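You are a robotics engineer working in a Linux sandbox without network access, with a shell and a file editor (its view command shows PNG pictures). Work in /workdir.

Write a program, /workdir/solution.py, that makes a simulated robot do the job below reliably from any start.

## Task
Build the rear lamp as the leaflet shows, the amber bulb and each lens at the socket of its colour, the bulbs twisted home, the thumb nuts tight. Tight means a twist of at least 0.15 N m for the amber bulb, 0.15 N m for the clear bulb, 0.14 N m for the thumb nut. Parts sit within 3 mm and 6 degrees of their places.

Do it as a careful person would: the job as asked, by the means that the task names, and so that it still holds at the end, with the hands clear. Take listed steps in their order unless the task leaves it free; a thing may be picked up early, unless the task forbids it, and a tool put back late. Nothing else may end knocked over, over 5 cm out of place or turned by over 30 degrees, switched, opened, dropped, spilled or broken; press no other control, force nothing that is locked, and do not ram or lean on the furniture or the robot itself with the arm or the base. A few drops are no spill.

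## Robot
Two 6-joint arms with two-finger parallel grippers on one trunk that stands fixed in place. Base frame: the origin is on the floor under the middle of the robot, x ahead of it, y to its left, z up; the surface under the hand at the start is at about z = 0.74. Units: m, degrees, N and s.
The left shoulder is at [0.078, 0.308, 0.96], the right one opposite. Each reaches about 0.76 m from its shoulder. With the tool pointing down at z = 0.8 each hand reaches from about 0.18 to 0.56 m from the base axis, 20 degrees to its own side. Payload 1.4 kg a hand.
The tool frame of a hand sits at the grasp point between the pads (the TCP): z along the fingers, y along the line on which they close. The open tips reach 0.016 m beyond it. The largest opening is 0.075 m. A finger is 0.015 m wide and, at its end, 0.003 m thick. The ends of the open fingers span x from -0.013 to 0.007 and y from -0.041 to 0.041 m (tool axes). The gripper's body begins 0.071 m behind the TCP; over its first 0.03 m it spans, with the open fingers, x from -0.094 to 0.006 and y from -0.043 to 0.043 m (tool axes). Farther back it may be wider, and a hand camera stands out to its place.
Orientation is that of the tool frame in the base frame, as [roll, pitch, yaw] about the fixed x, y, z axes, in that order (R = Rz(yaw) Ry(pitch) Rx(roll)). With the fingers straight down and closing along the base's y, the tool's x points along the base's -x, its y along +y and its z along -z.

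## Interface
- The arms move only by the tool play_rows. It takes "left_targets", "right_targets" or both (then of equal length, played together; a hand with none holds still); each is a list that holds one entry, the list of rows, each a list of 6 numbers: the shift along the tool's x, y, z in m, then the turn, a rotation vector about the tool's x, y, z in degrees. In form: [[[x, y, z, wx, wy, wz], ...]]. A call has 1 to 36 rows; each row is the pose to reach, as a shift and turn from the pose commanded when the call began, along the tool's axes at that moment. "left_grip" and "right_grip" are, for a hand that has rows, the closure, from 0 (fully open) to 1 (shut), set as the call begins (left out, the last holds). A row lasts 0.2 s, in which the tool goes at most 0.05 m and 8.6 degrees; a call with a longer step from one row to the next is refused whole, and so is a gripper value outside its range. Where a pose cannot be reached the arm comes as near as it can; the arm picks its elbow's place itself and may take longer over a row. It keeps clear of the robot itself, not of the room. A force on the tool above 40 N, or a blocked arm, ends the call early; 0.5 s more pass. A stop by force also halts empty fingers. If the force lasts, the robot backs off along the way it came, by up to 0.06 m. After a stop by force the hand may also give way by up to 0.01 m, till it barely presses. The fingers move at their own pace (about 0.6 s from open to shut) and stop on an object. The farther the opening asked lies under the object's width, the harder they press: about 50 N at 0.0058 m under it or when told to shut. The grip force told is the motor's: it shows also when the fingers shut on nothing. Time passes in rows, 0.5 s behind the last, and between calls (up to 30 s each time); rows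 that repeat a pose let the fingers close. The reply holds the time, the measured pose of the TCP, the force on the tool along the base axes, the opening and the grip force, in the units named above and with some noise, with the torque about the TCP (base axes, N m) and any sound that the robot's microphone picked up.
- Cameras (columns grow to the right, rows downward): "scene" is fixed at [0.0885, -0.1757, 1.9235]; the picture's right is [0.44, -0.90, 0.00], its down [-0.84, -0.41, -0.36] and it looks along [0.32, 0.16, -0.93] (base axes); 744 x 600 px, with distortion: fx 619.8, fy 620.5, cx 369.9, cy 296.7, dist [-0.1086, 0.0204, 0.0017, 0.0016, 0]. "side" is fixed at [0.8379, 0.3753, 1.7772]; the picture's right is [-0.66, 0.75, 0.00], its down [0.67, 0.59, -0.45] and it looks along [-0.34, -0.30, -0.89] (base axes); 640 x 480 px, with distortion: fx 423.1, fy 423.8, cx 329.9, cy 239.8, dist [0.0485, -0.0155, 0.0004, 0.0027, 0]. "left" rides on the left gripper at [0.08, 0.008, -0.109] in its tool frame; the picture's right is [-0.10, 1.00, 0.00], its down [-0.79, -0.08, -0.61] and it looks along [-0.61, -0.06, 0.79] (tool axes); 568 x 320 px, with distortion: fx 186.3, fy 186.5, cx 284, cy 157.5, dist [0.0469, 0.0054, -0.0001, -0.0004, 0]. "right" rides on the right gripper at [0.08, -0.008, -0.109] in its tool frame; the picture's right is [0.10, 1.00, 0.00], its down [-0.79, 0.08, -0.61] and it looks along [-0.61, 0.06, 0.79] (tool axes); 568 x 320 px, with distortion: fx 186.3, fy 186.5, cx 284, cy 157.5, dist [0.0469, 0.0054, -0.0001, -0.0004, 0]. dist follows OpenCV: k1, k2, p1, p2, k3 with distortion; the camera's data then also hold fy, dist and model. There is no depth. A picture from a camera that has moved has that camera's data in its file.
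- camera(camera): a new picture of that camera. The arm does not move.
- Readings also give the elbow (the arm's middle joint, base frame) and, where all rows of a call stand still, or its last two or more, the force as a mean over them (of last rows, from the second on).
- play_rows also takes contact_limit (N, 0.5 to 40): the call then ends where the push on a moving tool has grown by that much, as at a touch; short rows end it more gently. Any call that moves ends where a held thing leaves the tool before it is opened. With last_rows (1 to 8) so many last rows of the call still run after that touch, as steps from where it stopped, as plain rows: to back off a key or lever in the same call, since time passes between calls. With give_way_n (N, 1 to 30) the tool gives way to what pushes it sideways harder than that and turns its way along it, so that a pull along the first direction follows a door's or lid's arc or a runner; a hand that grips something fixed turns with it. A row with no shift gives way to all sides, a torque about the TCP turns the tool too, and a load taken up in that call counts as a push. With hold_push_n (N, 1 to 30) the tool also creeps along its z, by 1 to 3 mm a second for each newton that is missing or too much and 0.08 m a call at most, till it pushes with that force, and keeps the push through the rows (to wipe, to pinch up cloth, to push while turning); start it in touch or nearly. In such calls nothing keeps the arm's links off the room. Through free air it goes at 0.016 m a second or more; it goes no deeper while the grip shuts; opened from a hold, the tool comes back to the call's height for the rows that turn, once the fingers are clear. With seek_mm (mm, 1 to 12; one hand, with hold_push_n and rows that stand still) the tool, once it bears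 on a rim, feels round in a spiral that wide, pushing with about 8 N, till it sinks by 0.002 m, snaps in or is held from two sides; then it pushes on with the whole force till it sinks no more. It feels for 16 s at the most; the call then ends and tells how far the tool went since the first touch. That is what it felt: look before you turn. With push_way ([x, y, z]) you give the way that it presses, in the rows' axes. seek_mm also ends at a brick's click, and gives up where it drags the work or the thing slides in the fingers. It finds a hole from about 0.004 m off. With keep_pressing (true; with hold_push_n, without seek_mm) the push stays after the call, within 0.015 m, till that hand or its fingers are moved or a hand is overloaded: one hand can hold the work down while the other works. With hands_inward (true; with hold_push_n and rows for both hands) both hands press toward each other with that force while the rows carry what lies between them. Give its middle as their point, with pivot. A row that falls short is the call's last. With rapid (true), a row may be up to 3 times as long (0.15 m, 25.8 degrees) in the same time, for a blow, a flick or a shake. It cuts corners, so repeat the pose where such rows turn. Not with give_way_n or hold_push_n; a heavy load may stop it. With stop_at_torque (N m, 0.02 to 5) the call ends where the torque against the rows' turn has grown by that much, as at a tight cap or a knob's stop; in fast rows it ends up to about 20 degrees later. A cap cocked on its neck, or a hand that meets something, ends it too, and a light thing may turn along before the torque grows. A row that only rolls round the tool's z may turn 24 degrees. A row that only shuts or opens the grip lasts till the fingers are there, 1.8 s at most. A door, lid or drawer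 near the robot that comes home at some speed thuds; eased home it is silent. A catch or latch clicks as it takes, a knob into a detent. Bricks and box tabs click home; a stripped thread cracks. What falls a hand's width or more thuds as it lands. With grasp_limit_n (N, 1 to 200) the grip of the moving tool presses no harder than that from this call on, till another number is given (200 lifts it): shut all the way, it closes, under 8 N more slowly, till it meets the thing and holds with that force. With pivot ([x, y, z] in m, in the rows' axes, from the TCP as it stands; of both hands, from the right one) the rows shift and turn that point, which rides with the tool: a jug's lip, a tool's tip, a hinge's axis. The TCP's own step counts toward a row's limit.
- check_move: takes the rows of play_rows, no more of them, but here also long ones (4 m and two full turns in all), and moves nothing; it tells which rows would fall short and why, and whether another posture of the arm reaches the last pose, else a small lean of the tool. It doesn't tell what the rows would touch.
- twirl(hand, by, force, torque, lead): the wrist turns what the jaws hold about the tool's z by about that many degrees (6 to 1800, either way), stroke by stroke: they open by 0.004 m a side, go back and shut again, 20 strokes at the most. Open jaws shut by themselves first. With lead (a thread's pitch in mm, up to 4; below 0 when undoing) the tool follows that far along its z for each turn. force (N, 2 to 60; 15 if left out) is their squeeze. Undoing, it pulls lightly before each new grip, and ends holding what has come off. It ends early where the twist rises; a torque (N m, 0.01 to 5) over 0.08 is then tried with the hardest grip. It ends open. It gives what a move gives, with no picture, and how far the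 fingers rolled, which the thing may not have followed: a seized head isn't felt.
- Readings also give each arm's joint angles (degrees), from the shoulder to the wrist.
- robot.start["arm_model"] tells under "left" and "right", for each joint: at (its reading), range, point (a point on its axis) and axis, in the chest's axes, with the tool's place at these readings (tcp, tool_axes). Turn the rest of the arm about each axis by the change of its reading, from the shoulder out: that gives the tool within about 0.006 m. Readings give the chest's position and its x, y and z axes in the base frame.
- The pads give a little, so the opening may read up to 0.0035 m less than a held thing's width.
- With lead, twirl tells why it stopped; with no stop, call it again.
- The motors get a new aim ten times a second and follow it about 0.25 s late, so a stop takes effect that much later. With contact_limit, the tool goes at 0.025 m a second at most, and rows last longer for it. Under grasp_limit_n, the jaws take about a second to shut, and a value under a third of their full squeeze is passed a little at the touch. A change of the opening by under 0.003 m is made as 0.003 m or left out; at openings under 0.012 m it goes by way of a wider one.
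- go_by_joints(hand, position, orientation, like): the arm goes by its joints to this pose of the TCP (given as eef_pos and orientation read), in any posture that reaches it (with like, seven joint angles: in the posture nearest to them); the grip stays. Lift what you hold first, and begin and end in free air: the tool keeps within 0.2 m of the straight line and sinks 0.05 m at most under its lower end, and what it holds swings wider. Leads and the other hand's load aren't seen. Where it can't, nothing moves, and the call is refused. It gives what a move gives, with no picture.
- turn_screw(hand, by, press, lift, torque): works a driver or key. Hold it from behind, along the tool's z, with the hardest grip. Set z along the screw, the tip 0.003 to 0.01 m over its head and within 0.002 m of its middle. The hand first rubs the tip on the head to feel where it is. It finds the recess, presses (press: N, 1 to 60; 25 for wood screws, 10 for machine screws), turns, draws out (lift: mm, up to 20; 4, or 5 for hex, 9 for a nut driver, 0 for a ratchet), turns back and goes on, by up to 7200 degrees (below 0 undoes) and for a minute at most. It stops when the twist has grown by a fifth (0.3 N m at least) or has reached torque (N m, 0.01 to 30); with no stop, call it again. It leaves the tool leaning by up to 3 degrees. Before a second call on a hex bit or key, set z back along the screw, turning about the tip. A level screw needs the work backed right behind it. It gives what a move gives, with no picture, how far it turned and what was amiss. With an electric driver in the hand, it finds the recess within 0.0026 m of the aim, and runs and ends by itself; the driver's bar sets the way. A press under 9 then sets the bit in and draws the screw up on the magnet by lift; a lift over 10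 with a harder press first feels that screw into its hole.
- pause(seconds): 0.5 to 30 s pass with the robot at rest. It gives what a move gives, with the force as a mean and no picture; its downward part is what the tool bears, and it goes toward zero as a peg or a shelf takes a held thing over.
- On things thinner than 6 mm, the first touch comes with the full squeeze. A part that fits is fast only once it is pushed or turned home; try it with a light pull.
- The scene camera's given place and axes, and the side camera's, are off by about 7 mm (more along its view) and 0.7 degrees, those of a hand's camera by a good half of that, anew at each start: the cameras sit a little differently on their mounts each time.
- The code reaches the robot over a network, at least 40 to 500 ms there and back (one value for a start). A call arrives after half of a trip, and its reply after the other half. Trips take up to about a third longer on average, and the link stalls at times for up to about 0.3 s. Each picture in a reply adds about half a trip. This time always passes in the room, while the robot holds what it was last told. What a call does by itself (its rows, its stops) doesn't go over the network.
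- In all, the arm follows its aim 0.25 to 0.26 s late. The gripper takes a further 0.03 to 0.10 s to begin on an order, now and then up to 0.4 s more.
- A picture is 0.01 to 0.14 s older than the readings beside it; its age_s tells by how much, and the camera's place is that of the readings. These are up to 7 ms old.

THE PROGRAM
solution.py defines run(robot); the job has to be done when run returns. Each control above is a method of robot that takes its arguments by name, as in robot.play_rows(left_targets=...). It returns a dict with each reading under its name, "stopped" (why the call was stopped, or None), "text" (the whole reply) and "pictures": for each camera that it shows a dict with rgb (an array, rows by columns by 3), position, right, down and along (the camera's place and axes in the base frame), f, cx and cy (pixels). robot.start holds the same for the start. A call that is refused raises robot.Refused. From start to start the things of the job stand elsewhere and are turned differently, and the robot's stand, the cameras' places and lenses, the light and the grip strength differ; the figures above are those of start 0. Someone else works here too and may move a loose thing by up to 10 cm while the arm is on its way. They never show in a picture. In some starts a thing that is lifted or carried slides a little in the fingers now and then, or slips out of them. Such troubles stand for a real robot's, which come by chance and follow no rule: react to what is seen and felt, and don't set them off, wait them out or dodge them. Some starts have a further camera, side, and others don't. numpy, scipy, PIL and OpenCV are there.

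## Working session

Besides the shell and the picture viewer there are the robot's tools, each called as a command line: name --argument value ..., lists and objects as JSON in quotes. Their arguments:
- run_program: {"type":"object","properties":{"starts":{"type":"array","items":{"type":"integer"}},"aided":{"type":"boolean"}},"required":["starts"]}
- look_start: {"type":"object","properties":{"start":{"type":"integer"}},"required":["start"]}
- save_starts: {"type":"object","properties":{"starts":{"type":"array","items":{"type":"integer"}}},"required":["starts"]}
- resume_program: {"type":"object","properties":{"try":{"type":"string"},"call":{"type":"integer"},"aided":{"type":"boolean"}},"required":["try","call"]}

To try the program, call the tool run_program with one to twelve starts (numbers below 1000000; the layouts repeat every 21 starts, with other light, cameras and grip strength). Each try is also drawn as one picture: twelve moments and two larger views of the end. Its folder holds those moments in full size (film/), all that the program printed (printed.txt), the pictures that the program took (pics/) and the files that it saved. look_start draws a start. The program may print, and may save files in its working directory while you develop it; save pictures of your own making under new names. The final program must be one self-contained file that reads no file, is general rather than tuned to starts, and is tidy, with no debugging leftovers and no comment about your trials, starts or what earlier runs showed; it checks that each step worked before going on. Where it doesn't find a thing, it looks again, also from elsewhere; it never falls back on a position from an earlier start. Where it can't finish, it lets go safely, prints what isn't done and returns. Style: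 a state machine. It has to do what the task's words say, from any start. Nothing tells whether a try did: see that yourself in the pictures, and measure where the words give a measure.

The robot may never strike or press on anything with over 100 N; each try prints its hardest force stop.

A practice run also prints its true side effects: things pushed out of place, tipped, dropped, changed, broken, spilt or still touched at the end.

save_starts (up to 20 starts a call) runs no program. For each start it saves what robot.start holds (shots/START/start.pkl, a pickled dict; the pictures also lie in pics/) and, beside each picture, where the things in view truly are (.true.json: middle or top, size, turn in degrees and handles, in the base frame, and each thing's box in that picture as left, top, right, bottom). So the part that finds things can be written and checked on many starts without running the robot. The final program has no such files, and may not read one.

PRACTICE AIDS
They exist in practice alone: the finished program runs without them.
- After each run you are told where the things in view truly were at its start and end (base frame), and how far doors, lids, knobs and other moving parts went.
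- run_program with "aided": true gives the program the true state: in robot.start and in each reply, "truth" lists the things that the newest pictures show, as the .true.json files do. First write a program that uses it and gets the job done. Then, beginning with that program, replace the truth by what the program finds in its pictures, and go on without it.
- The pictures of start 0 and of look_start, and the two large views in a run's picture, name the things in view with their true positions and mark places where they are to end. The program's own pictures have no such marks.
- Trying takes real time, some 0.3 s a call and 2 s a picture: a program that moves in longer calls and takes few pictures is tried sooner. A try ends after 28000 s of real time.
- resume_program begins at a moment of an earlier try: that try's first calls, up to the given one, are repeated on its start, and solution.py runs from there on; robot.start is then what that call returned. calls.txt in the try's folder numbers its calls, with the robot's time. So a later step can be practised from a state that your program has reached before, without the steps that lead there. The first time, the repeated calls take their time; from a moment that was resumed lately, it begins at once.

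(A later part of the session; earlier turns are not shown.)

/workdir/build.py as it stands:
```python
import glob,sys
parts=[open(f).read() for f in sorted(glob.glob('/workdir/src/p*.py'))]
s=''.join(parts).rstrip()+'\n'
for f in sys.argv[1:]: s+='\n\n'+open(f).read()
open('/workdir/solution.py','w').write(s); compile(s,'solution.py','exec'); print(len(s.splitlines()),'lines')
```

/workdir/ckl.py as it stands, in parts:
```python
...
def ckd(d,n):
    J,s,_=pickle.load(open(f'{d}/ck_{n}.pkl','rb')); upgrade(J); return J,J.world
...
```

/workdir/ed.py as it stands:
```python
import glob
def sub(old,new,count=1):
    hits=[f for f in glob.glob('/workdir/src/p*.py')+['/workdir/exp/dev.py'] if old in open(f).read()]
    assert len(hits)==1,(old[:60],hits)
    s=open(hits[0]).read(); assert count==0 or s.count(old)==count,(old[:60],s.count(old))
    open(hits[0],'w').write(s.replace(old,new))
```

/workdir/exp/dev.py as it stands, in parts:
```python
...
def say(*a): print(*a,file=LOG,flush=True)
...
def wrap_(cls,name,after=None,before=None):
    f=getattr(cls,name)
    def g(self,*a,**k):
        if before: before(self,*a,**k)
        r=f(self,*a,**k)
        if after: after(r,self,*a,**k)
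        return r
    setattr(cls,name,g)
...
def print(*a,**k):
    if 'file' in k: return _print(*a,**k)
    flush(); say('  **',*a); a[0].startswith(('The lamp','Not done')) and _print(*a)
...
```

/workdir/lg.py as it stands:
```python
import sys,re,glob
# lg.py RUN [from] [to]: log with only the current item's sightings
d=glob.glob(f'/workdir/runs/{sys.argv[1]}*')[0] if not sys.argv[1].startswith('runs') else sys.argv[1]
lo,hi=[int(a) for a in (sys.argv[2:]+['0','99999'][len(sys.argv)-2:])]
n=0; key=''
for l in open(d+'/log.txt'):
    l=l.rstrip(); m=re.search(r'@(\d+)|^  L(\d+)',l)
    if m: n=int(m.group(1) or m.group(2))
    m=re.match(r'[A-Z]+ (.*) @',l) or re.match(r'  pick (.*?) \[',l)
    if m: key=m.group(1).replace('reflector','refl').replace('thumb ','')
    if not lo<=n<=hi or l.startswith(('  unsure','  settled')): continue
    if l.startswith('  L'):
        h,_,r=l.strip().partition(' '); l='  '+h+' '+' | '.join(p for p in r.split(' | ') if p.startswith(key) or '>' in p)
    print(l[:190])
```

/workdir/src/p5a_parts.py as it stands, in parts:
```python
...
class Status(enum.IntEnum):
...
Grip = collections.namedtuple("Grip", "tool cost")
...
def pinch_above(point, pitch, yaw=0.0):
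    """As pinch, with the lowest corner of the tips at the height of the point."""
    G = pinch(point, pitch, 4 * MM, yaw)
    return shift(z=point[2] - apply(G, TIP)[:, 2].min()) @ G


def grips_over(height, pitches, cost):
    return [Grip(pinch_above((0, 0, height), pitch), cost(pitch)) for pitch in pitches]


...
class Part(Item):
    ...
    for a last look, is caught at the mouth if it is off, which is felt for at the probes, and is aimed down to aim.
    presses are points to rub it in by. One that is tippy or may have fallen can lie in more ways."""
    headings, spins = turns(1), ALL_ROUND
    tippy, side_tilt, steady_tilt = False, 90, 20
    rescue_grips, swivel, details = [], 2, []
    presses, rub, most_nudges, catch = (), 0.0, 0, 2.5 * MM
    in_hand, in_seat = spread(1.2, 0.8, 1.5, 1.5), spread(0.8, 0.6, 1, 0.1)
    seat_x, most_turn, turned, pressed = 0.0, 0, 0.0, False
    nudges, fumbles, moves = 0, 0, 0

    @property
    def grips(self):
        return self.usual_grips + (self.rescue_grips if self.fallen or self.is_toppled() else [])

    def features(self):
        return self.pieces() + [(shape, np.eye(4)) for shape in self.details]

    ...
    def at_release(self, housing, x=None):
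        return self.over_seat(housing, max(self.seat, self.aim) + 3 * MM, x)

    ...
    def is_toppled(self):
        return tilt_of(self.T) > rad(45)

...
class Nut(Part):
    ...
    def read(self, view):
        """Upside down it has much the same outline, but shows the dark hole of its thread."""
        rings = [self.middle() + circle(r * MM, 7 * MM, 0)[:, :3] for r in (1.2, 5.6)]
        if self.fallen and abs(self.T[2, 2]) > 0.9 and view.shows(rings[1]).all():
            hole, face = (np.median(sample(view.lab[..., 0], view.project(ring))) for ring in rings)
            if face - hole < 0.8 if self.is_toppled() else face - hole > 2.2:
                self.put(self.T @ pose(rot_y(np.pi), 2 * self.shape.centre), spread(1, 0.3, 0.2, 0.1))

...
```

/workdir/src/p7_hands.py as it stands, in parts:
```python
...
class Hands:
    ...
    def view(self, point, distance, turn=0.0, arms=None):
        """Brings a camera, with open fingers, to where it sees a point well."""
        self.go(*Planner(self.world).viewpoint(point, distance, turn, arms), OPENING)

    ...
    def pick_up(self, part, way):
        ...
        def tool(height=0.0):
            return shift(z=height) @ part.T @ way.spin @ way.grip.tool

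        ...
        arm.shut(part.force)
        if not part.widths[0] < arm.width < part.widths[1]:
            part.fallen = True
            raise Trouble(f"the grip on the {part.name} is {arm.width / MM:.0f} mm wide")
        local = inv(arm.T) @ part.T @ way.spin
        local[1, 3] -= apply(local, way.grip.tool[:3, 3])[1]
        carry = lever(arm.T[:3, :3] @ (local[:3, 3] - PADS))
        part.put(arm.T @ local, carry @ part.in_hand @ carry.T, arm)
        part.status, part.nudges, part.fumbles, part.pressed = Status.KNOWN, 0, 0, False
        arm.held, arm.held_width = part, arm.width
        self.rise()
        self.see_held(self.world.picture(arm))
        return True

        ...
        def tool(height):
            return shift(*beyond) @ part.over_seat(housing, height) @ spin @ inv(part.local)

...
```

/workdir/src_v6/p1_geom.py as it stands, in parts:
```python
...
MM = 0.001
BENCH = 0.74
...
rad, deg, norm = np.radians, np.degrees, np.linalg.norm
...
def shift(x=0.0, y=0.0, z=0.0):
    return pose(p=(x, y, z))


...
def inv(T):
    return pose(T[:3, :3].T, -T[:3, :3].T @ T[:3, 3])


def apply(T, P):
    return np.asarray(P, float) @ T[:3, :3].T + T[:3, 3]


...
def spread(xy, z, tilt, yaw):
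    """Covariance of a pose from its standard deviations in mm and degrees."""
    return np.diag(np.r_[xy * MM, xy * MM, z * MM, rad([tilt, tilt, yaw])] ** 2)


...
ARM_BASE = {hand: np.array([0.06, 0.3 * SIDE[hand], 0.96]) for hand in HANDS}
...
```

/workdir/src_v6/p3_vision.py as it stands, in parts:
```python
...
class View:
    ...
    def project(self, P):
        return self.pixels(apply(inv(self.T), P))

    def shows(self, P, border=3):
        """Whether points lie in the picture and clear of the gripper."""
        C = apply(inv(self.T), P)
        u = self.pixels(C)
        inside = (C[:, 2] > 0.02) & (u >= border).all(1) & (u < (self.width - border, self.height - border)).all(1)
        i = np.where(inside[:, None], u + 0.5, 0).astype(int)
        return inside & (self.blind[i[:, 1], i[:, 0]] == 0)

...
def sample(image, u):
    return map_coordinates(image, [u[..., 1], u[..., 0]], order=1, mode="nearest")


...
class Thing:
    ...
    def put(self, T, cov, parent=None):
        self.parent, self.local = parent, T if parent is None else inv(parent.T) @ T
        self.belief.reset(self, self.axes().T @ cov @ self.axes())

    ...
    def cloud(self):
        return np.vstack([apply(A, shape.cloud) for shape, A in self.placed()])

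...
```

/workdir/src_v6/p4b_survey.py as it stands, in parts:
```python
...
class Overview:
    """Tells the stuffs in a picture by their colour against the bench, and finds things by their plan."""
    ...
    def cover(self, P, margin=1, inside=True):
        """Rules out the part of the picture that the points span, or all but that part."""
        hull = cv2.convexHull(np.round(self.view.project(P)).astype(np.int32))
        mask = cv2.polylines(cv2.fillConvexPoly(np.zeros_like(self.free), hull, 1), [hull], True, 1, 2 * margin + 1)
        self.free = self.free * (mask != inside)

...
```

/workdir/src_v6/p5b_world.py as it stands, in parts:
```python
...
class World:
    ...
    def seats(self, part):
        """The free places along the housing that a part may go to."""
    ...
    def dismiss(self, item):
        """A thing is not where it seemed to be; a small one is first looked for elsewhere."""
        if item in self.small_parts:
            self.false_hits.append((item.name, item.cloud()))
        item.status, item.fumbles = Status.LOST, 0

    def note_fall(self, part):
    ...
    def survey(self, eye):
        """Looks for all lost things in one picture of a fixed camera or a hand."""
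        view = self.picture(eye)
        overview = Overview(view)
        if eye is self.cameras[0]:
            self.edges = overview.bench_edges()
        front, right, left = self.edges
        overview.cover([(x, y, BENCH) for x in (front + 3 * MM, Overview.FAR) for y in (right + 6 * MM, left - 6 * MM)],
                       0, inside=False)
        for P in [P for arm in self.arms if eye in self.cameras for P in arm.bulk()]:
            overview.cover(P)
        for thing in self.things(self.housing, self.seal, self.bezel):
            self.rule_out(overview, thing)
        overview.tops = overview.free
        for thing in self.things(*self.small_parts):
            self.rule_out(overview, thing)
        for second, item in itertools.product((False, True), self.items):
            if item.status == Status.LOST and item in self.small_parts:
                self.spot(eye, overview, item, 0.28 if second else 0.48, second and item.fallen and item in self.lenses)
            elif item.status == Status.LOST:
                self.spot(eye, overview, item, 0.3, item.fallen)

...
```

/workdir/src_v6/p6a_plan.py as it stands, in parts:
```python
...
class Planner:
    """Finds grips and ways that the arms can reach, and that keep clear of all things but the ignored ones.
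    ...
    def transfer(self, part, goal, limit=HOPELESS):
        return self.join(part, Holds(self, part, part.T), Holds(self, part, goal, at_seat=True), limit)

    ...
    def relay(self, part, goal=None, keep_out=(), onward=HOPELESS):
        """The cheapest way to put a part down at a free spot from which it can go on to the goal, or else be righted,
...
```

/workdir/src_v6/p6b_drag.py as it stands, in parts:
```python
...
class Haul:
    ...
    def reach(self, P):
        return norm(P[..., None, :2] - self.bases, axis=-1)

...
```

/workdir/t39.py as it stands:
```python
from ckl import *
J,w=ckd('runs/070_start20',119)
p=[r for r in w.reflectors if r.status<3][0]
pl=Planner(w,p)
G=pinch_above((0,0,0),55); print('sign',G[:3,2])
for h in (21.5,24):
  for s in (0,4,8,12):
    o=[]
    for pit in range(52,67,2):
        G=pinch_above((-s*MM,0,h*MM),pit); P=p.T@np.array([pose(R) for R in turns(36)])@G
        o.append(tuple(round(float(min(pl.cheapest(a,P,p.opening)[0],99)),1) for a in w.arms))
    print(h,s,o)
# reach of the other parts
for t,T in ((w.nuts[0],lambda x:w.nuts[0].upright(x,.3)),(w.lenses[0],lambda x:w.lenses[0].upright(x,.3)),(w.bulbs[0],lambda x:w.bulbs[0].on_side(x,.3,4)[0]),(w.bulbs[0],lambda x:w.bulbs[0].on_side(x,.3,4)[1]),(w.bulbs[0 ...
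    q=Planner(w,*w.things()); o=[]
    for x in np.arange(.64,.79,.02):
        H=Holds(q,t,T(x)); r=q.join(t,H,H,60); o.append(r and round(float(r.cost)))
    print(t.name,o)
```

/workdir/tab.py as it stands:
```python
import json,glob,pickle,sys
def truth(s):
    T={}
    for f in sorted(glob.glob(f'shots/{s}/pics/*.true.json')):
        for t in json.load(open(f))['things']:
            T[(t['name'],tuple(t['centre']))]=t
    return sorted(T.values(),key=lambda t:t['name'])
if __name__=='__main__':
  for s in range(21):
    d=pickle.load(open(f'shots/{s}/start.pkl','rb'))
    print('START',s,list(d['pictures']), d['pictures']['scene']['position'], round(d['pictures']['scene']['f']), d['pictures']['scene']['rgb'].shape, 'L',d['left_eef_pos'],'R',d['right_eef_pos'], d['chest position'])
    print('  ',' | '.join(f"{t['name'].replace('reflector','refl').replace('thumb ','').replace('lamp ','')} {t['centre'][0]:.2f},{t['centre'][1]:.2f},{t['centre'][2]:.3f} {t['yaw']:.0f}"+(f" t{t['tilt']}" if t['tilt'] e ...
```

```bash
cd /workdir && python3 - <<'EOF'
from ed import sub
sub('''        """Upside down it has much the same outline, but shows the dark hole of its thread."""''','''        """Upside down it has much the same outline, but shows its thread, dark or as shiny brass."""''')
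sub('''            hole, face = (np.median(sample(view.lab[..., 0], view.project(ring))) for ring in rings)
            if face - hole < 0.8 if self.is_toppled() else face - hole > 2.2:
''','''            hole, face = (np.median([sample(c, view.project(ring)) for c in cv2.split(view.lab)], 1) for ring in rings)
            if norm(face - hole) < 1.5 if self.is_toppled() else norm(face - hole) > 2.8:
''')
sub('''        overview.cover([(x, y, BENCH) for x in (front + 3 * MM, Overview.FAR) for y in (right + 6 * MM, left - 6 * MM)],
                       0, inside=False)
''','''        P = np.mgrid[front + 3 * MM:Overview.FAR:80j, right + 6 * MM:left - 6 * MM:150j, BENCH:1].reshape(3, -1).T
        overview.cover(P[view.shows(P, 0)], 0, inside=False)
''')
sub('''        """A thing is not where it seemed to be; a small one is first looked for elsewhere."""
        if item in self.small_parts:
            self.false_hits.append((item.name, item.cloud()))
        item.status, item.fumbles = Status.LOST, 0
''','''        """A thing is not where it seemed to be. A small one is looked for elsewhere, and at times once more where
        it was first missed."""
        item.status, item.fumbles = Status.LOST, 0
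        if item in self.small_parts:
            self.false_hits.append((item.name, item.cloud()))
            item.missed_at += (item.T,)
            if len(item.missed_at) % 4 == 0:
                item.put(item.missed_at[0], spread(8, 1, 1, 3))
                item.status = Status.SPOTTED
''')
sub('''    nudges, fumbles, moves = 0, 0, 0''','''    nudges, fumbles, moves, missed_at = 0, 0, 0, ()''')
sub('''        part.status, part.nudges, part.fumbles, part.pressed = Status.KNOWN, 0, 0, False''','''        part.status, part.nudges, part.fumbles, part.missed_at, part.pressed = Status.KNOWN, 0, 0, (), False''')
EOF
python3 - <<'EOF'
from ckl import *
import tab
D=collections.defaultdict(list)
for s in range(21):
    T=tab.truth(s)
    for u in (T.values() if isinstance(T,dict) else T):
        c=np.array(u['centre']); D[u['name'].split()[-1]].append((round(min(norm(c[:2]-b[:2]) for b in ARM_BASE.values())*1e3),s))
for k,v in D.items(): print(k,sorted(v)[::-1][:9])
EOF
python3 t39.py | tail -6
```

```text
bulb [(561, 19), (522, 17), (489, 11), (470, 20), (469, 4), (467, 14), (451, 9), (443, 19), (439, 2)]
lens [(579, 7), (562, 4), (539, 19), (534, 20), (534, 2), (532, 4), (531, 2), (528, 7), (525, 2)]
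seal [(712, 5), (679, 1), (670, 2), (657, 7), (656, 19), (653, 11), (651, 9), (639, 14), (636, 12)]
block [(536, 19), (530, 1), (520, 11), (518, 20), (518, 16), (518, 12), (518, 9), (518, 2), (511, 7)]
bezel [(677, 4), (674, 9), (652, 12), (647, 16), (641, 19), (638, 1), (637, 7), (637, 2), (626, 20)]
housing [(700, 19), (651, 16), (639, 6), (619, 1), (601, 9), (590, 2), (589, 14), (580, 12), (579, 11)]
bowl [(715, 20), (702, 14), (700, 12), (687, 9), (679, 2), (654, 15), (654, 1), (638, 8), (616, 20)]
nut [(510, 16), (501, 12), (499, 11), (486, 1), (451, 5), (443, 20), (441, 19), (428, 16), (423, 19)]
carton [(597, 18)]
thumb nut [5, 6, 7, 8, 12, None, None, None]
red lens [2, 2, 3, 3, 6, 10, None, None]
amber bulb [8, 8, 8, 10, None, None, None, None]
amber bulb [None, None, None, None, None, None, None, None]
amber bulb [3, 3, 3, 3, 3, 6, None, None]
reflector [2, 2, 3, 3, 6, 8, 15, None]
```

```bash
cd /workdir && python3 - <<'EOF'
from ed import sub
sub('''    usual_grips = grips_over(21.5 * MM, range(-45, 66, 5), lambda p: (p / 30) ** 2)
''','''    # The last grips stop short of its middle, for when it stands at the end of an arm's reach.
    usual_grips = grips_over(21.5 * MM, range(-45, 66, 5), lambda p: (p / 30) ** 2) + [
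        Grip(pinch_above((-short * MM, 0, 24 * MM), p), 3 + short / 3) for short in (6, 10, 14) for p in (54, 57, 60)]
''')
EOF
cat > t38.py <<'EOF'
from ckl import *
J,w=ckd('runs/070_start20',119)
p=[r for r in w.reflectors if r.status<3][0]; T0=p.T.copy(); goal=p.at_release(w.housing,w.seats(p)[0])
for dx in (-20,-10,0,10,20):
    p.put(shift(dx*MM)@T0,spread(1,1,1,1))
    for lenient in (False,True):
        pl=Planner(w,p,lenient=lenient)
        for name,r in (('direct',pl.transfer(p,goal)),('relay',pl.relay(p,goal))):
            print(dx,lenient,name,r and (round(r.cost,1),r.arm.hand,round(deg(np.arccos(-r.grip.tool[2,2]))),round(r.grip.cost,1),r.goal[:3,3]*1e3))
EOF
python3 t38.py
```

```text
-20 False direct None
-20 False relay (np.float64(10.6), 'right', 54, 5.0, array([582., -74., 740.]))
-20 True direct None
-20 True relay (np.float64(9.9), 'right', 55, 3.4, array([ 572., -284.,  740.]))
-10 False direct None
-10 False relay (np.float64(11.6), 'right', 57, 5.0, array([582., -74., 740.]))
-10 True direct None
-10 True relay (np.float64(11.6), 'right', 57, 5.0, array([582., -74., 740.]))
0 False direct None
0 False relay (np.float64(14.5), 'right', 60, 5.0, array([582., -74., 740.]))
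0 True direct None
0 True relay (np.float64(14.5), 'right', 60, 5.0, array([582., -74., 740.]))
10 False direct None
10 False relay (np.float64(17.4), 'right', 60, 7.7, array([582., -74., 740.]))
10 True direct None
10 True relay (np.float64(17.4), 'right', 60, 7.7, array([582., -74., 740.]))
20 False direct None
20 False relay None
20 True direct None
20 True relay None
```

```bash
cd /workdir && cat >> exp/dev.py <<'EOF'
wrap_(Hands,'leeway',lambda r,H,axis:say('  leeway',axis,'%.1f'%(r*1e3),'inH',apply(inv(H.world.housing.T),H.arm.held.T[:3,3])*1e3))
EOF
python3 build.py exp/dev.py && rm -rf src_v7 && cp -r src src_v7
```

```text
2850 lines
```

run_program --starts '[41,57,30,34,23,27]' --aided true

```text
start 41: the program ran to its end; ended at 1785 s after 858 calls; force stops 0; side effects: none; picture: runs/074_start41/film.png
truly, at the start (base frame, m): lamp housing middle [0.472, -0.044, 0.764], turned -88.0 degrees; reflector bowl middle [0.715, 0.013, 0.756], turned -91.0 degrees; amber lens middle [0.527, -0.492, 0.759], turned 176.0 degrees; reflector bowl middle [0.586, 0.097, 0.756], turned 7.0 degrees; red lens middle [0.581, -0.182, 0.759], turned 3.0 degrees; reflector bowl middle [0.63, -0.066, 0.756], turned -108.0 degrees; clear lens middle [0.516, -0.37, 0.759], turned -9.0 degrees; blue seal middle [0.679, 0.323, 0.758], turned -92.0 degrees; chrome bezel middle [0.686, -0.306, 0.76], turned -85.0 degrees; amber bulb middle [0.427, 0.236, 0.751], turned 82.0 degrees; clear bulb middle [0.41, 0.149, 0.751], turned -180.0 degrees; clear bulb middle [0.513, 0.424, 0.751], turned -131.0 degrees; thumb nut middle [0.503, -0.287, 0.747], turned -81.0 degrees; thumb nut middle [0.447, -0.339, 0.747], turned 154.0 degrees; bulb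 block middle [0.483, 0.276, 0.748], turned -90.0 degrees; reflector block middle [0.578, 0.306, 0.747], turned -90.0 degrees
truly, at the end (base frame, m): lamp housing middle [0.465, -0.047, 0.764], turned -90.0 degrees; reflector bowl middle [0.458, 0.028, 0.764], turned -85.0 degrees; amber lens middle [0.458, 0.028, 0.791], turned -115.0 degrees; reflector bowl middle [0.458, -0.046, 0.764], turned -15.0 degrees; red lens middle [0.458, -0.046, 0.791], turned 31.0 degrees; reflector bowl middle [0.458, -0.12, 0.764], turned -119.0 degrees; clear lens middle [0.458, -0.12, 0.791], turned -10.0 degrees; blue seal middle [0.458, -0.046, 0.771], turned -90.0 degrees; chrome bezel middle [0.458, -0.046, 0.779], turned -90.0 degrees; amber bulb middle [0.458, 0.027, 0.777], turned 112.0 degrees; clear bulb middle [0.457, -0.121, 0.777], turned 167.0 degrees; clear bulb middle [0.458, -0.047, 0.777], turned 96.0 degrees; thumb nut middle [0.458, 0.091, 0.789], turned -52.0 degrees; thumb nut middle [0.457, -0.185, 0.789], turned 154.0 degrees
The lamp is built.
setbacks 6

start 57: the program ran to its end; ended at 1665 s after 776 calls; force stops 0; side effects: none; picture: runs/074_start57/film.png
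truly, at the start (base frame, m): lamp housing middle [0.463, 0.107, 0.764], turned 117.0 degrees; reflector bowl middle [0.513, 0.578, 0.76], turned -85.0 degrees; amber lens middle [0.484, -0.357, 0.759], turned -118.0 degrees; reflector bowl middle [0.486, 0.442, 0.76], turned -107.0 degrees; red lens middle [0.478, -0.131, 0.759], turned -121.0 degrees; reflector bowl middle [0.661, 0.042, 0.756], turned -123.0 degrees; clear lens middle [0.538, -0.251, 0.759], turned 165.0 degrees; blue seal middle [0.668, 0.393, 0.758], turned -102.0 degrees; chrome bezel middle [0.671, -0.201, 0.76], turned -94.0 degrees; amber bulb middle [0.433, 0.376, 0.769], turned -90.0 degrees; clear bulb middle [0.373, 0.369, 0.751], turned -29.0 degrees; clear bulb middle [0.383, 0.451, 0.751], turned 48.0 degrees; thumb nut middle [0.396, -0.113, 0.747], turned -129.0 degrees; thumb nut middle [0.384, -0.16, 0.747], turned 89.0 degrees; bulb block middle [0.433, 0.376, 0.748], turned -90.0 degrees; reflector block middle [0.538, 0.439, 0.747], turned -95.0 degrees
truly, at the end (base frame, m): lamp housing middle [0.419, 0.071, 0.764], turned 93.0 degrees; reflector bowl middle [0.426, 0.072, 0.764], turned -121.0 degrees; amber lens middle [0.431, -0.002, 0.791], turned -76.0 degrees; reflector bowl middle [0.423, 0.145, 0.764], turned 150.0 degrees; red lens middle [0.427, 0.072, 0.791], turned -98.0 degrees; reflector bowl middle [0.43, -0.002, 0.764], turned -140.0 degrees; clear lens middle [0.423, 0.146, 0.791], turned -143.0 degrees; blue seal middle [0.427, 0.071, 0.771], turned -87.0 degrees; chrome bezel middle [0.427, 0.072, 0.779], turned -87.0 degrees; amber bulb middle [0.43, -0.003, 0.777], turned 111.0 degrees; clear bulb middle [0.423, 0.145, 0.777], turned -13.0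 degrees; clear bulb middle [0.426, 0.071, 0.777], turned 107.0 degrees; thumb nut middle [0.419, 0.209, 0.789], turned 63.0 degrees; thumb nut middle [0.433, -0.067, 0.789], turned 10.0 degrees
The lamp is built.
setbacks 0

start 30: the program ran to its end; ended at 1750 s after 857 calls; force stops 0; side effects: none; picture: runs/074_start30/film.png
truly, at the start (base frame, m): lamp housing middle [0.581, 0.001, 0.764], turned -93.0 degrees; reflector bowl middle [0.588, 0.503, 0.756], turned -58.0 degrees; amber lens middle [0.485, -0.482, 0.759], turned 52.0 degrees; reflector bowl middle [0.459, 0.037, 0.756], turned 105.0 degrees; red lens middle [0.579, -0.24, 0.759], turned -80.0 degrees; reflector bowl middle [0.725, 0.129, 0.756], turned 21.0 degrees; clear lens middle [0.545, -0.365, 0.759], turned -118.0 degrees; blue seal middle [0.71, 0.34, 0.758], turned -96.0 degrees; chrome bezel middle [0.73, -0.377, 0.76], turned -94.0 degrees; amber bulb middle [0.417, 0.343, 0.751], turned -117.0 degrees; clear bulb middle [0.459, 0.12, 0.751], turned -177.0 degrees; clear bulb middle [0.487, 0.445, 0.751], turned -49.0 degrees; thumb nut middle [0.438, -0.185, 0.747], turned 118.0 degrees; thumb nut middle [0.437, -0.255, 0.747], turned 46.0 degrees; bulb block middle [0.483, 0.276, 0.748], turned -90.0 degrees; reflector block middle [0.578, 0.306, 0.747], turned -90.0 degrees
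truly, at the end (base frame, m): lamp housing middle [0.445, 0.013, 0.764], turned -87.0 degrees; reflector bowl middle [0.438, 0.013, 0.764], turned -115.0 degrees; amber lens middle [0.433, 0.086, 0.791], turned 135.0 degrees; reflector bowl middle [0.433, 0.086, 0.764], turned 119.0 degrees; red lens middle [0.438, 0.012, 0.791], turned -67.0 degrees; reflector bowl middle [0.442, -0.061, 0.764], turned -36.0 degrees; clear lens middle [0.442, -0.062, 0.791], turned -55.0 degrees; blue seal middle [0.438, 0.012, 0.771], turned -87.0 degrees; chrome bezel middle [0.438, 0.011, 0.779], turned -87.0 degrees; amber bulb middle [0.433, 0.086, 0.777], turned 129.0 degrees; clear bulb middle [0.442, -0.061, 0.777], turned 89.0 degrees; clear bulb middle [0.438, 0.012, 0.777], turned 118.0 degrees; thumb nut middle [0.429, 0.15, 0.789], turned 100.0 degrees; thumb nut middle [0.446, -0.125, 0.789], turned 93.0 degrees
The lamp is built.
setbacks 1

start 34: the program ran to its end; ended at 1851 s after 995 calls; force stops 0; side effects: none; picture: runs/074_start34/film.png
truly, at the start (base frame, m): lamp housing middle [0.513, 0.175, 0.764], turned -179.0 degrees; reflector bowl middle [0.477, 0.399, 0.764], turned 70.0 degrees; amber lens middle [0.426, -0.369, 0.759], turned -73.0 degrees; reflector bowl middle [0.388, 0.558, 0.756], turned 80.0 degrees; red lens middle [0.459, -0.042, 0.759], turned -63.0 degrees; reflector bowl middle [0.542, 0.06, 0.756], turned -5.0 degrees; clear lens middle [0.46, -0.227, 0.759], turned -86.0 degrees; blue seal middle [0.592, 0.439, 0.758], turned -91.0 degrees; chrome bezel middle [0.665, -0.278, 0.76], turned -111.0 degrees; amber bulb middle [0.29, 0.346, 0.749], turned 123.0 degrees; clear bulb middle [0.309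, 0.237, 0.751], turned -95.0 degrees; clear bulb middle [0.32, 0.434, 0.751], turned -65.0 degrees; thumb nut middle [0.365, -0.116, 0.747], turned 112.0 degrees; thumb nut middle [0.395, -0.286, 0.747], turned 179.0 degrees; bulb block middle [0.383, 0.376, 0.748], turned -90.0 degrees; reflector block middle [0.5, 0.443, 0.747], turned -91.0 degrees
truly, at the end (base frame, m): lamp housing middle [0.432, 0.133, 0.764], turned -164.0 degrees; reflector bowl middle [0.5, 0.161, 0.764], turned -10.0 degrees; amber lens middle [0.5, 0.161, 0.791], turned 5.0 degrees; reflector bowl middle [0.43, 0.14, 0.764], turned 17.0 degrees; red lens middle [0.43, 0.141, 0.791], turned -87.0 degrees; reflector bowl middle [0.359, 0.118, 0.764], turned -60.0 degrees; clear lens middle [0.359, 0.119, 0.791], turned -46.0 degrees; blue seal middle [0.429, 0.14, 0.771], turned -164.0 degrees; chrome bezel middle [0.43, 0.14, 0.779], turned 16.0 degrees; amber bulb middle [0.501, 0.161, 0.777], turned -19.0 degrees; clear bulb middle [0.359, 0.119, 0.777], turned -17.0 degrees; clear bulb middle [0.43, 0.14, 0.777], turned -19.0 degrees; thumb nut middle [0.562, 0.179, 0.789], turned 137.0 degrees; thumb nut middle [0.297, 0.101, 0.789], turned 114.0 degrees; bulb block middle [0.383, 0.376, 0.748], turned -90.0 degrees
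The lamp is built.
setbacks 5

start 23: the program ran to its end; ended at 1526 s after 830 calls; force stops 0; side effects: none; picture: runs/074_start23/film.png
truly, at the start (base frame, m): lamp housing middle [0.592, -0.046, 0.764], turned -25.0 degrees; reflector bowl middle [0.425, 0.377, 0.756], turned -1.0 degrees; amber lens middle [0.536, -0.542, 0.759], turned -12.0 degrees; reflector bowl middle [0.509, 0.118, 0.756], turned -58.0 degrees; red lens middle [0.582, -0.202, 0.759], turned -90.0 degrees; reflector bowl middle [0.71, 0.105, 0.756], turned 1.0 degrees; clear lens middle [0.583, -0.346, 0.759], turned -95.0 degrees; blue seal middle [0.73, 0.322, 0.758], turned -63.0 degrees; chrome bezel middle [0.696, -0.328, 0.76], turned -97.0 degrees; amber bulb middle [0.498, 0.272, 0.769], turned -85.0 degrees; clear bulb middle [0.436, 0.246, 0.751], turned -111.0 degrees; clear bulb middle [0.467, 0.465, 0.751], turned 114.0 degrees; thumb nut middle [0.463, -0.23, 0.747], turned -34.0 degrees; thumb nut middle [0.414, -0.321, 0.747], turned -170.0 degrees; bulb block middle [0.498, 0.272, 0.748], turned -85.0 degrees; reflector block middle [0.578, 0.306, 0.747], turned -90.0 degrees
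truly, at the end (base frame, m): lamp housing middle [0.463, -0.044, 0.764], turned -85.0 degrees; reflector bowl middle [0.449, 0.029, 0.764], turned -115.0 degrees; amber lens middle [0.449, 0.029, 0.791], turned 34.0 degrees; reflector bowl middle [0.455, -0.045, 0.764], turned -70.0 degrees; red lens middle [0.455, -0.045, 0.791], turned -53.0 degrees; reflector bowl middle [0.463, -0.118, 0.764], turned -25.0 degrees; clear lens middle [0.463, -0.119, 0.791], turned -71.0 degrees; blue seal middle [0.455, -0.045, 0.771], turned -84.0 degrees; chrome bezel middle [0.457, -0.044, 0.779], turned -85.0 degrees; amber bulb middle [0.449, 0.029, 0.777], turned 100.0 degrees; clear bulb middle [0.456, -0.045, 0.777], turned 101.0 degrees; clear bulb middle [0.463, -0.119, 0.777], turned 102.0 degrees; thumb nut middle [0.443, 0.093, 0.789], turned -88.0 degrees; thumb nut middle [0.469, -0.182, 0.789], turned 158.0 degrees
The lamp is built.
setbacks 0

start 27: the program ran to its end; ended at 1679 s after 880 calls; force stops 0; side effects: none; picture: runs/074_start27/film.png
truly, at the start (base frame, m): lamp housing middle [0.631, -0.013, 0.764], turned -75.0 degrees; reflector bowl middle [0.551, 0.389, 0.764], turned -147.0 degrees; amber lens middle [0.416, -0.455, 0.759], turned -106.0 degrees; reflector bowl middle [0.452, 0.473, 0.756], turned -121.0 degrees; red lens middle [0.472, -0.202, 0.759], turned -94.0 degrees; reflector bowl middle [0.498, -0.079, 0.756], turned -81.0 degrees; clear lens middle [0.526, -0.382, 0.759], turned -85.0 degrees; blue seal middle [0.692, 0.356, 0.758], turned -78.0 degrees; chrome bezel middle [0.644, -0.377, 0.76], turned -88.0 degrees; amber bulb middle [0.483, 0.248, 0.751], turned -14.0 degrees; clear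 bulb middle [0.379, 0.124, 0.751], turned -98.0 degrees; clear bulb middle [0.433, 0.334, 0.769], turned -90.0 degrees; thumb nut middle [0.4, -0.268, 0.747], turned 23.0 degrees; thumb nut middle [0.437, -0.334, 0.747], turned -150.0 degrees; bulb block middle [0.433, 0.276, 0.748], turned -90.0 degrees; reflector block middle [0.546, 0.34, 0.747], turned -92.0 degrees
truly, at the end (base frame, m): lamp housing middle [0.46, 0.007, 0.764], turned -133.0 degrees; reflector bowl middle [0.455, 0.012, 0.764], turned 128.0 degrees; amber lens middle [0.506, 0.065, 0.791], turned -49.0 degrees; reflector bowl middle [0.506, 0.065, 0.764], turned 103.0 degrees; red lens middle [0.456, 0.011, 0.791], turned -49.0 degrees; reflector bowl middle [0.405, -0.042, 0.764], turned -113.0 degrees; clear lens middle [0.405, -0.042, 0.791], turned -59.0 degrees; blue seal middle [0.456, 0.012, 0.771], turned -133.0 degrees; chrome bezel middle [0.456, 0.012, 0.779], turned -133.0 degrees; amber bulb middle [0.506, 0.066, 0.777], turned 92.0 degrees; clear bulb middle [0.404, -0.042, 0.777], turned 77.0 degrees; clear bulb middle [0.455, 0.012, 0.777], turned 97.0 degrees; thumb nut middle [0.36, -0.088, 0.789], turned 26.0 degrees; thumb nut middle [0.55, 0.112, 0.795], turned -94.0 degrees; bulb block middle [0.432, 0.276, 0.748], turned -90.0 degrees; reflector block middle [0.546, 0.34, 0.747], turned -92.0 degrees
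setbacks 15
```

```bash
cd /workdir; cat tr.sh; sh tr.sh 074 | cut -c1-170; grep -h leeway runs/074_*/log.txt | cut -c1-60 | paste - - | head -50
```

```text
for d in runs/$1_*; do echo $d; grep -E "^  \*\*|^END|!!|Traceback" $d/log.txt | cut -c1-150 | awk '{k=$0; gsub(/[0-9]+/,"",k); if(k==p){n++} else {if(n)print "     x"n+1; n=0; print}; p=k} END{if(n)print "    x"n+1}'; done
runs/074_start23
  ** The lamp is built.
END END calls 830 t 1525.9 real 1704 cpu 125 setbacks 0
runs/074_start27
  ** turn: the housing is not where it was
     x15
END RECOVER calls 880 t 1678.4 real 1552 cpu 168 setbacks 15
runs/074_start30
  ** haul: the bezel is not where it was
  ** The lamp is built.
END END calls 857 t 1750.3 real 1834 cpu 128 setbacks 1
runs/074_start34
  ** fit: the reflector does not go in
     x2
  ** turn: the housing is not where it was
     x3
  ** The lamp is built.
END END calls 995 t 1851.0 real 1869 cpu 165 setbacks 5
runs/074_start41
  ** fetch: there is no way to put the reflector down
  ** recover: there is no way to put the reflector down
  ** fetch: there is no way to bring the clear bulb to its seat
  ** The lamp is built.
END END calls 858 t 1784.9 real 1865 cpu 143 setbacks 6
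runs/074_start57
  ** The lamp is built.
END END calls 776 t 1664.9 real 1814 cpu 99 setbacks 0
  leeway 1 2.0 inH [138.6   0.6  47.9]	  leeway 0 1.2 inH [138.5   0.4  47.5]
  leeway 1 3.2 inH [-138.3    1.9   47.1]	  leeway 0 11.7 inH [-144.4   11.2   43.5]
  leeway 1 2.7 inH [-138.2   -0.7   47.2]	  leeway 0 11.2 inH [-144.9    7.2   47. ]
  leeway 1 2.0 inH [-137.5   -0.8   46.2]	  leeway 0 0.8 inH [-138.    -1.5   46.4]
  leeway 1 3.3 inH [137.2   0.6  47.9]	  leeway 0 1.1 inH [137.2  -0.2  48.1]
  leeway 1 2.7 inH [-137.6    0.5   45.6]	  leeway 0 1.0 inH [-137.5    0.3   45.7]
  leeway 1 2.3 inH [-138.9   -1.8   48.4]	  leeway 0 1.9 inH [-137.9   -0.4   48.4]
  leeway 1 0.7 inH [137.4  -2.2  46.3]	  leeway 0 0.5 inH [138.1  -0.3  45.8]
  leeway 1 1.4 inH [-136.9    0.7   46.8]	  leeway 0 2.1 inH [-136.3    0.3   47.2]
  leeway 1 3.0 inH [138.5  -2.1  44.6]	  leeway 0 0.8 inH [139.1  -0.9  44.6]
  leeway 1 2.9 inH [140.1   1.4  46.6]	  leeway 0 1.1 inH [138.7   1.4  46.6]
  leeway 1 3.4 inH [-138.4    1.8   48.2]	  leeway 0 9.0 inH [-145.     7.2   48.8]
  leeway 1 2.6 inH [-138.2   -2.8   47.7]	  leeway 0 0.9 inH [-139.    -3.6   47.7]
  leeway 1 1.9 inH [139.1  -1.9  46.3]	  leeway 0 2.0 inH [139.   -1.5  46.1]
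  leeway 1 1.9 inH [-137.    -1.2   52.7]	  leeway 0 1.8 inH [-138.7   -1.4   52.5]
```

```bash
cd /workdir && python3 lg.py runs/074_start27 715 775 | cut -c1-150 | head -48; grep -n -B6 "not where it was" runs/074_start34/log.txt | cut -c1-150 | head -30
```

```text
TURN thumb nut @720 t1418
  turn thumb nut left 25 39 -81
  L722 
  L724 housing? 0.41>0.41/102e[2,-2,0]
  ** turn: the housing is not where it was
RECOVER thumb nut @724 t1424
SURVEY thumb nut @726 t1428
INSPECT housing @726 t1428
  L729 housing 0.77~0.78/241e[2,-3,0]
TURN thumb nut @729 t1433
  turn thumb nut left 25 39 -81
  L733 
  L735 housing? 0.42>0.43/104e[2,-1,0]
  ** turn: the housing is not where it was
RECOVER thumb nut @735 t1444
SURVEY thumb nut @737 t1448
INSPECT housing @737 t1448
  L740 housing 0.73~0.73/232e[1,-2,0]
TURN thumb nut @740 t1452
  turn thumb nut left 25 39 -81
  L744 
  L746 
  ** turn: the housing is not where it was
RECOVER thumb nut @746 t1460
SURVEY thumb nut @748 t1464
INSPECT housing @748 t1464
  L751 housing 0.84~0.84/293e[1,-2,0]
TURN thumb nut @751 t1469
  turn thumb nut left 25 39 -81
  L755 
  L757 housing? 0.41>0.44/99e[2,-1,0]
  ** turn: the housing is not where it was
RECOVER thumb nut @757 t1478
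SURVEY thumb nut @759 t1482
INSPECT housing @759 t1482
  L762 housing 0.74~0.74/240e[2,-3,0]
TURN thumb nut @762 t1488
  turn thumb nut left 25 39 -81
  L767 
  L769 
  ** turn: the housing is not where it was
RECOVER thumb nut @769 t1499
SURVEY thumb nut @771 t1503
INSPECT housing @771 t1503
  L774 housing 0.75~0.74/232e[1,-2,0]
TURN thumb nut @774 t1506
  turn thumb nut left 25 39 -81
417-  leeway 0 0.8 inH [139.1  -0.9  44.6]
418-  release thumb nut off [ 1.1 -0.9 -3.4] tilt 0.5 F [-9.1  2.7  0.5]
419-TURN thumb nut @800 t1525
420-  turn thumb nut left 25 57 -83
421-  L803 housing 0.52>0.67/106e[4,8,0]
422-  L805 housing? 0.41>0.51/120e[4,8,0]
423:  ** turn: the housing is not where it was
--
426-INSPECT housing @807 t1537
427-  L810 housing 0.64~0.64/174e[4,2,0]
428-TURN thumb nut @810 t1542
429-  turn thumb nut left 25 57 -83
430-  L814 housing 0.52>0.66/111e[5,9,0]
431-  L816 housing? 0.37>0.59/127e[5,9,0]
432:  ** turn: the housing is not where it was
--
435-INSPECT housing @818 t1555
436-  L821 housing 0.73~0.75/288e[6,2,0]
437-TURN thumb nut @821 t1561
438-  turn thumb nut left 25 57 -83
439-  L825 housing 0.52>0.70/105e[5,9,0]
440-  L827 housing? 0.40>0.51/118e[5,9,0]
441:  ** turn: the housing is not where it was
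```

```bash
cd /workdir && python3 -c "
import cv2,numpy as np
a=[cv2.imread(f'runs/074_start{s}/L_{n}.jpg') for s,n in ((27,724),(27,729),(34,805),(34,803))]
a=[cv2.resize(x,None,fx=.7,fy=.7) for x in a]
cv2.imwrite('v/m.jpg',np.vstack([np.hstack(a[:2]),np.hstack(a[2:])]))"; sed -n 130,332p src/p3_vision.py
```

```text
        return s[k] + 0.5 * fine, (merit.max(1) > 0) & (best > 0.3)


def hidden(P, eye, placed):
    """Which points are hidden from the eye by the placed shapes."""
    sight = unit(eye - P)
    out = np.zeros(len(P), bool)
    for shape, A in placed:
        to_centre = apply(A, shape.centre) - P
        nearest = (to_centre * sight).sum(1)
        i = np.nonzero(~out & (norm(np.cross(to_centre, sight), axis=1) < shape.radius) & (nearest > -shape.radius))[0]
        if len(i):
            first = np.maximum(nearest[i] - shape.radius, 2 * MM)
            t = first[:, None] + np.arange(0, 2 * shape.radius, 2.5 * MM)
            inside = shape.distance(apply(inv(A), P[i, None] + t[..., None] * sight[i, None])) < -0.3 * MM
            out[i] = (inside & (t < norm(eye - P[i], axis=1)[:, None])).any(1)
    return out


def coarse_search(view, contour, cov):
    """Tries a grid of poses over the ways in which the contour is most unsure; gives the best and the grid's step."""
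    pick = np.linspace(0, len(contour.at) - 1, min(len(contour.at), 110)).astype(int)
    at, normal, weight, tone = (a[pick] for a in (contour.at, contour.normal, contour.weight, contour.tone))
    root = np.linalg.cholesky(cov + 1e-14 * np.eye(6))
    flow = contour.flow[pick] @ root
    across = np.einsum("nk,nkj->nj", normal, flow) * np.sqrt(weight / weight.sum())[:, None]
    _, sizes, ways = np.linalg.svd(across, full_matrices=False)
    step = 1.0
    while np.prod(2 * np.floor(3 * sizes / step) + 1) > 12000:
        step *= 1.2
    axes = [np.arange(-n, n + 1) * step / max(size, 1e-9) for size, n in zip(sizes, np.floor(3 * sizes / step))]
    grid = np.stack(np.meshgrid(*axes), -1).reshape(-1, 6)
    grid = grid[norm(grid, axis=1) < 3.6] @ ways
    u = np.round(at + np.einsum("nkj,gj->gnk", flow, grid)).astype(int)
    x, y = np.clip(u[..., 0], 0, view.width - 1), np.clip(u[..., 1], 0, view.height - 1)
    slopes = view.slope(float(np.ceil(step * 1.4) / 2))
    fall = np.zeros(x.shape)
    for kind in np.unique(tone):
        rows = tone == kind
        steps = [-(slopes[c, y[:, rows], x[:, rows]] * normal[rows]).sum(-1) for c in CHANNELS[kind]]
        fall[:, rows] = np.clip(edge_step(kind, steps), -0.3, 4) * view.suits(kind, u[:, rows] - normal[rows] * (1 + step))
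    merit = np.where(view.blind[y, x] | (x != u[..., 0]) | (y != u[..., 1]), 0.2, fall / (1 + np.abs(fall)))
    score = merit @ weight / weight.sum() - 0.004 * (grid ** 2).sum(1)
    return root @ grid[score.argmax()], step


CHANCE_FIT, LEAST_EVIDENCE = 0.35, 14


class Sighting:
    """A pose fitted to a picture. fit is the share of the visible contour that lies on edges, and surprise is
    the square of how far the pose lies from the expected one, in standard deviations."""

    def __init__(self, T, information=None, fit=0.0, length=0.0, surprise=0.0):
        self.T, self.information, self.fit, self.length, self.surprise = T, information, fit, length, surprise

    def good(self, fit, length=10):
        return self.fit >= fit and self.length >= length

    def evidence(self, least_fit, handicap=0.0):
        """How much more of its contour lies on edges than would by chance."""
        return (self.fit - CHANCE_FIT - handicap) * self.length - self.surprise / 2 if self.good(least_fit) else -np.inf


def locate(view, pieces, T0, cov, others=(), size_doubt=1e-4):
    """Fits the pieces, expected at T0 with the covariance cov, to the edges of the picture."""
    T, step, window = T0, 1.0, cov
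    for _ in range(2):
        contour = Contour(view, pieces, T, others)
        if len(contour.at) < 8:
            return Sighting(T0)
        d, step = coarse_search(view, contour, window)
        T = moved(T, d)
        if step < 1.5:
            break
        across = np.einsum("nk,nkj->nj", contour.normal, contour.flow)
        window = np.linalg.inv(np.linalg.inv(cov) + across.T @ across / len(across) / (1.5 * step) ** 2)
    # Two more unknowns: by how many pixels the whole outline looks fatter than it is, and by what share larger.
    prior = np.diag(np.r_[np.zeros(6), 1 / 0.25 ** 2, 1 / size_doubt ** 2])
    prior[:6, :6] = np.linalg.inv(cov)
    looks = np.zeros(2)
    for reach in (max(3.0, 2 * round(step)), 2.5, 2.0, 2.0):
        contour = Contour(view, pieces, T, others)
        if len(contour.at) < 8:
            return Sighting(T0)
        miss, found = contour.match(view, reach)
        J = np.einsum("nk,nkj->nj", contour.normal, contour.flow)
        J = np.c_[J, np.ones(len(J)), (J[:, :3] * (contour.points - contour.points.mean(0))).sum(1)]
        length = contour.weight.sum()
        trust = contour.weight * found * min(1, 40 / length) / 0.35 ** 2
        x, start = np.r_[np.zeros(6), looks], np.r_[gap(T0, T), 0, 0]
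        for _ in range(6):
            w = trust / (1 + ((miss - J @ x) / (reach / 4)) ** 2)
            data = J.T @ (J * w[:, None])
            x = np.linalg.solve(data + prior, J.T @ (w * miss) - prior @ start)
        T, looks = moved(T, x[:6]), x[6:]
    information = data[:6, :6] - data[:6, 6:] @ np.linalg.solve((data + prior)[6:, 6:], data[6:, :6])
    fit = contour.weight[found & (np.abs(miss - J @ x) < contour.tolerance)].sum() / length
    return Sighting(T, information, fit, length, gap(T0, T) @ prior[:6, :6] @ gap(T0, T))


# ---------------------------------------------------------------- what is known

class Belief:
    """One Kalman filter over the errors of both arms, of the cameras and of the places of all things."""

    def __init__(self):
        self.cov = np.zeros((0, 0))
        self.slots = {}

    def reset(self, owner, cov):
        if owner not in self.slots:
            self.slots[owner] = slice(len(self.cov), len(self.cov) + len(cov))
            self.cov = np.pad(self.cov, (0, len(cov)))
        s = self.slots[owner]
        self.cov[s], self.cov[:, s] = 0, 0
        self.cov[s, s] = cov

    def loosen(self, owner, cov):
        self.cov[self.slots[owner], self.slots[owner]] += cov

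    def fade(self, owner, keep, variance):
        s = self.slots[owner]
        self.cov[s] *= keep[:, None]
        self.cov[:, s] *= keep
        self.loosen(owner, np.diag((1 - keep ** 2) * variance))

    def rows(self, blocks):
        H = np.zeros((len(blocks[0][1]), len(self.cov)))
        for owner, block in blocks:
            H[:, self.slots[owner]] += block
        return H

    def expected(self, blocks):
        """Covariance of an apparent pose that hangs on the given (owner, Jacobian) blocks."""
        H = self.rows(blocks)
        return H @ self.cov @ H.T + spread(0.15, 0.15, 0.1, 0.1)

    def learn(self, blocks, residual, information):
        """Moves all owners until residual() is gone, and takes in what the picture told."""
        weigh = np.linalg.inv(self.expected(blocks))
        link = self.cov @ self.rows(blocks).T
        for _ in range(2):
            change = link @ weigh @ residual()
            for owner, s in self.slots.items():
                owner.nudge(change[s])
        self.cov -= link @ (weigh - weigh @ np.linalg.inv(weigh + information) @ weigh) @ link.T
        self.cov = (self.cov + self.cov.T) / 2


class Thing:
    """A rigid set of (shape, offset) pieces. It rides on its parent (an arm or a thing), if it has one."""

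    def __init__(self, belief, name, shape, extras=()):
        self.belief, self.name, self.shape, self.extras = belief, name, shape, list(extras)
        self.put(np.eye(4), np.zeros((6, 6)))

    def put(self, T, cov, parent=None):
        self.parent, self.local = parent, T if parent is None else inv(parent.T) @ T
        self.belief.reset(self, self.axes().T @ cov @ self.axes())

    def loosen(self, cov):
        self.belief.loosen(self, self.axes().T @ cov @ self.axes())

    def nudge(self, d):
        self.local = moved(self.local, d)

    def axes(self):
        return np.eye(6) if self.parent is None else np.kron(np.eye(2), self.parent.T[:3, :3])

    @property
    def T(self):
        return self.local if self.parent is None else self.parent.T @ self.local

    def blocks(self):
        """How its pose hangs on the unknowns of the belief."""
        if self.parent is None:
            return [(self, self.axes())]
        carry = lever(self.T[:3, 3] - self.parent.T[:3, 3])
        return [(self, self.axes())] + [(owner, carry @ block) for owner, block in self.parent.blocks()]

    def pieces(self):
        return [(self.shape, np.eye(4))] + self.extras

    def features(self):
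        """The pieces by which it is found in a picture."""
        return self.pieces()

    def placed(self):
        T = self.T
        return [(shape, T @ offset) for shape, offset in self.pieces()]

    def cloud(self):
        return np.vstack([apply(A, shape.cloud) for shape, A in self.placed()])

    def distance_to(self, T):
        """How far its points would move at most, were it at T."""
        return norm(apply(T, self.shape.cloud) - apply(self.T, self.shape.cloud), axis=1).max()

    def middle(self):
        return apply(self.T, self.shape.centre)
```

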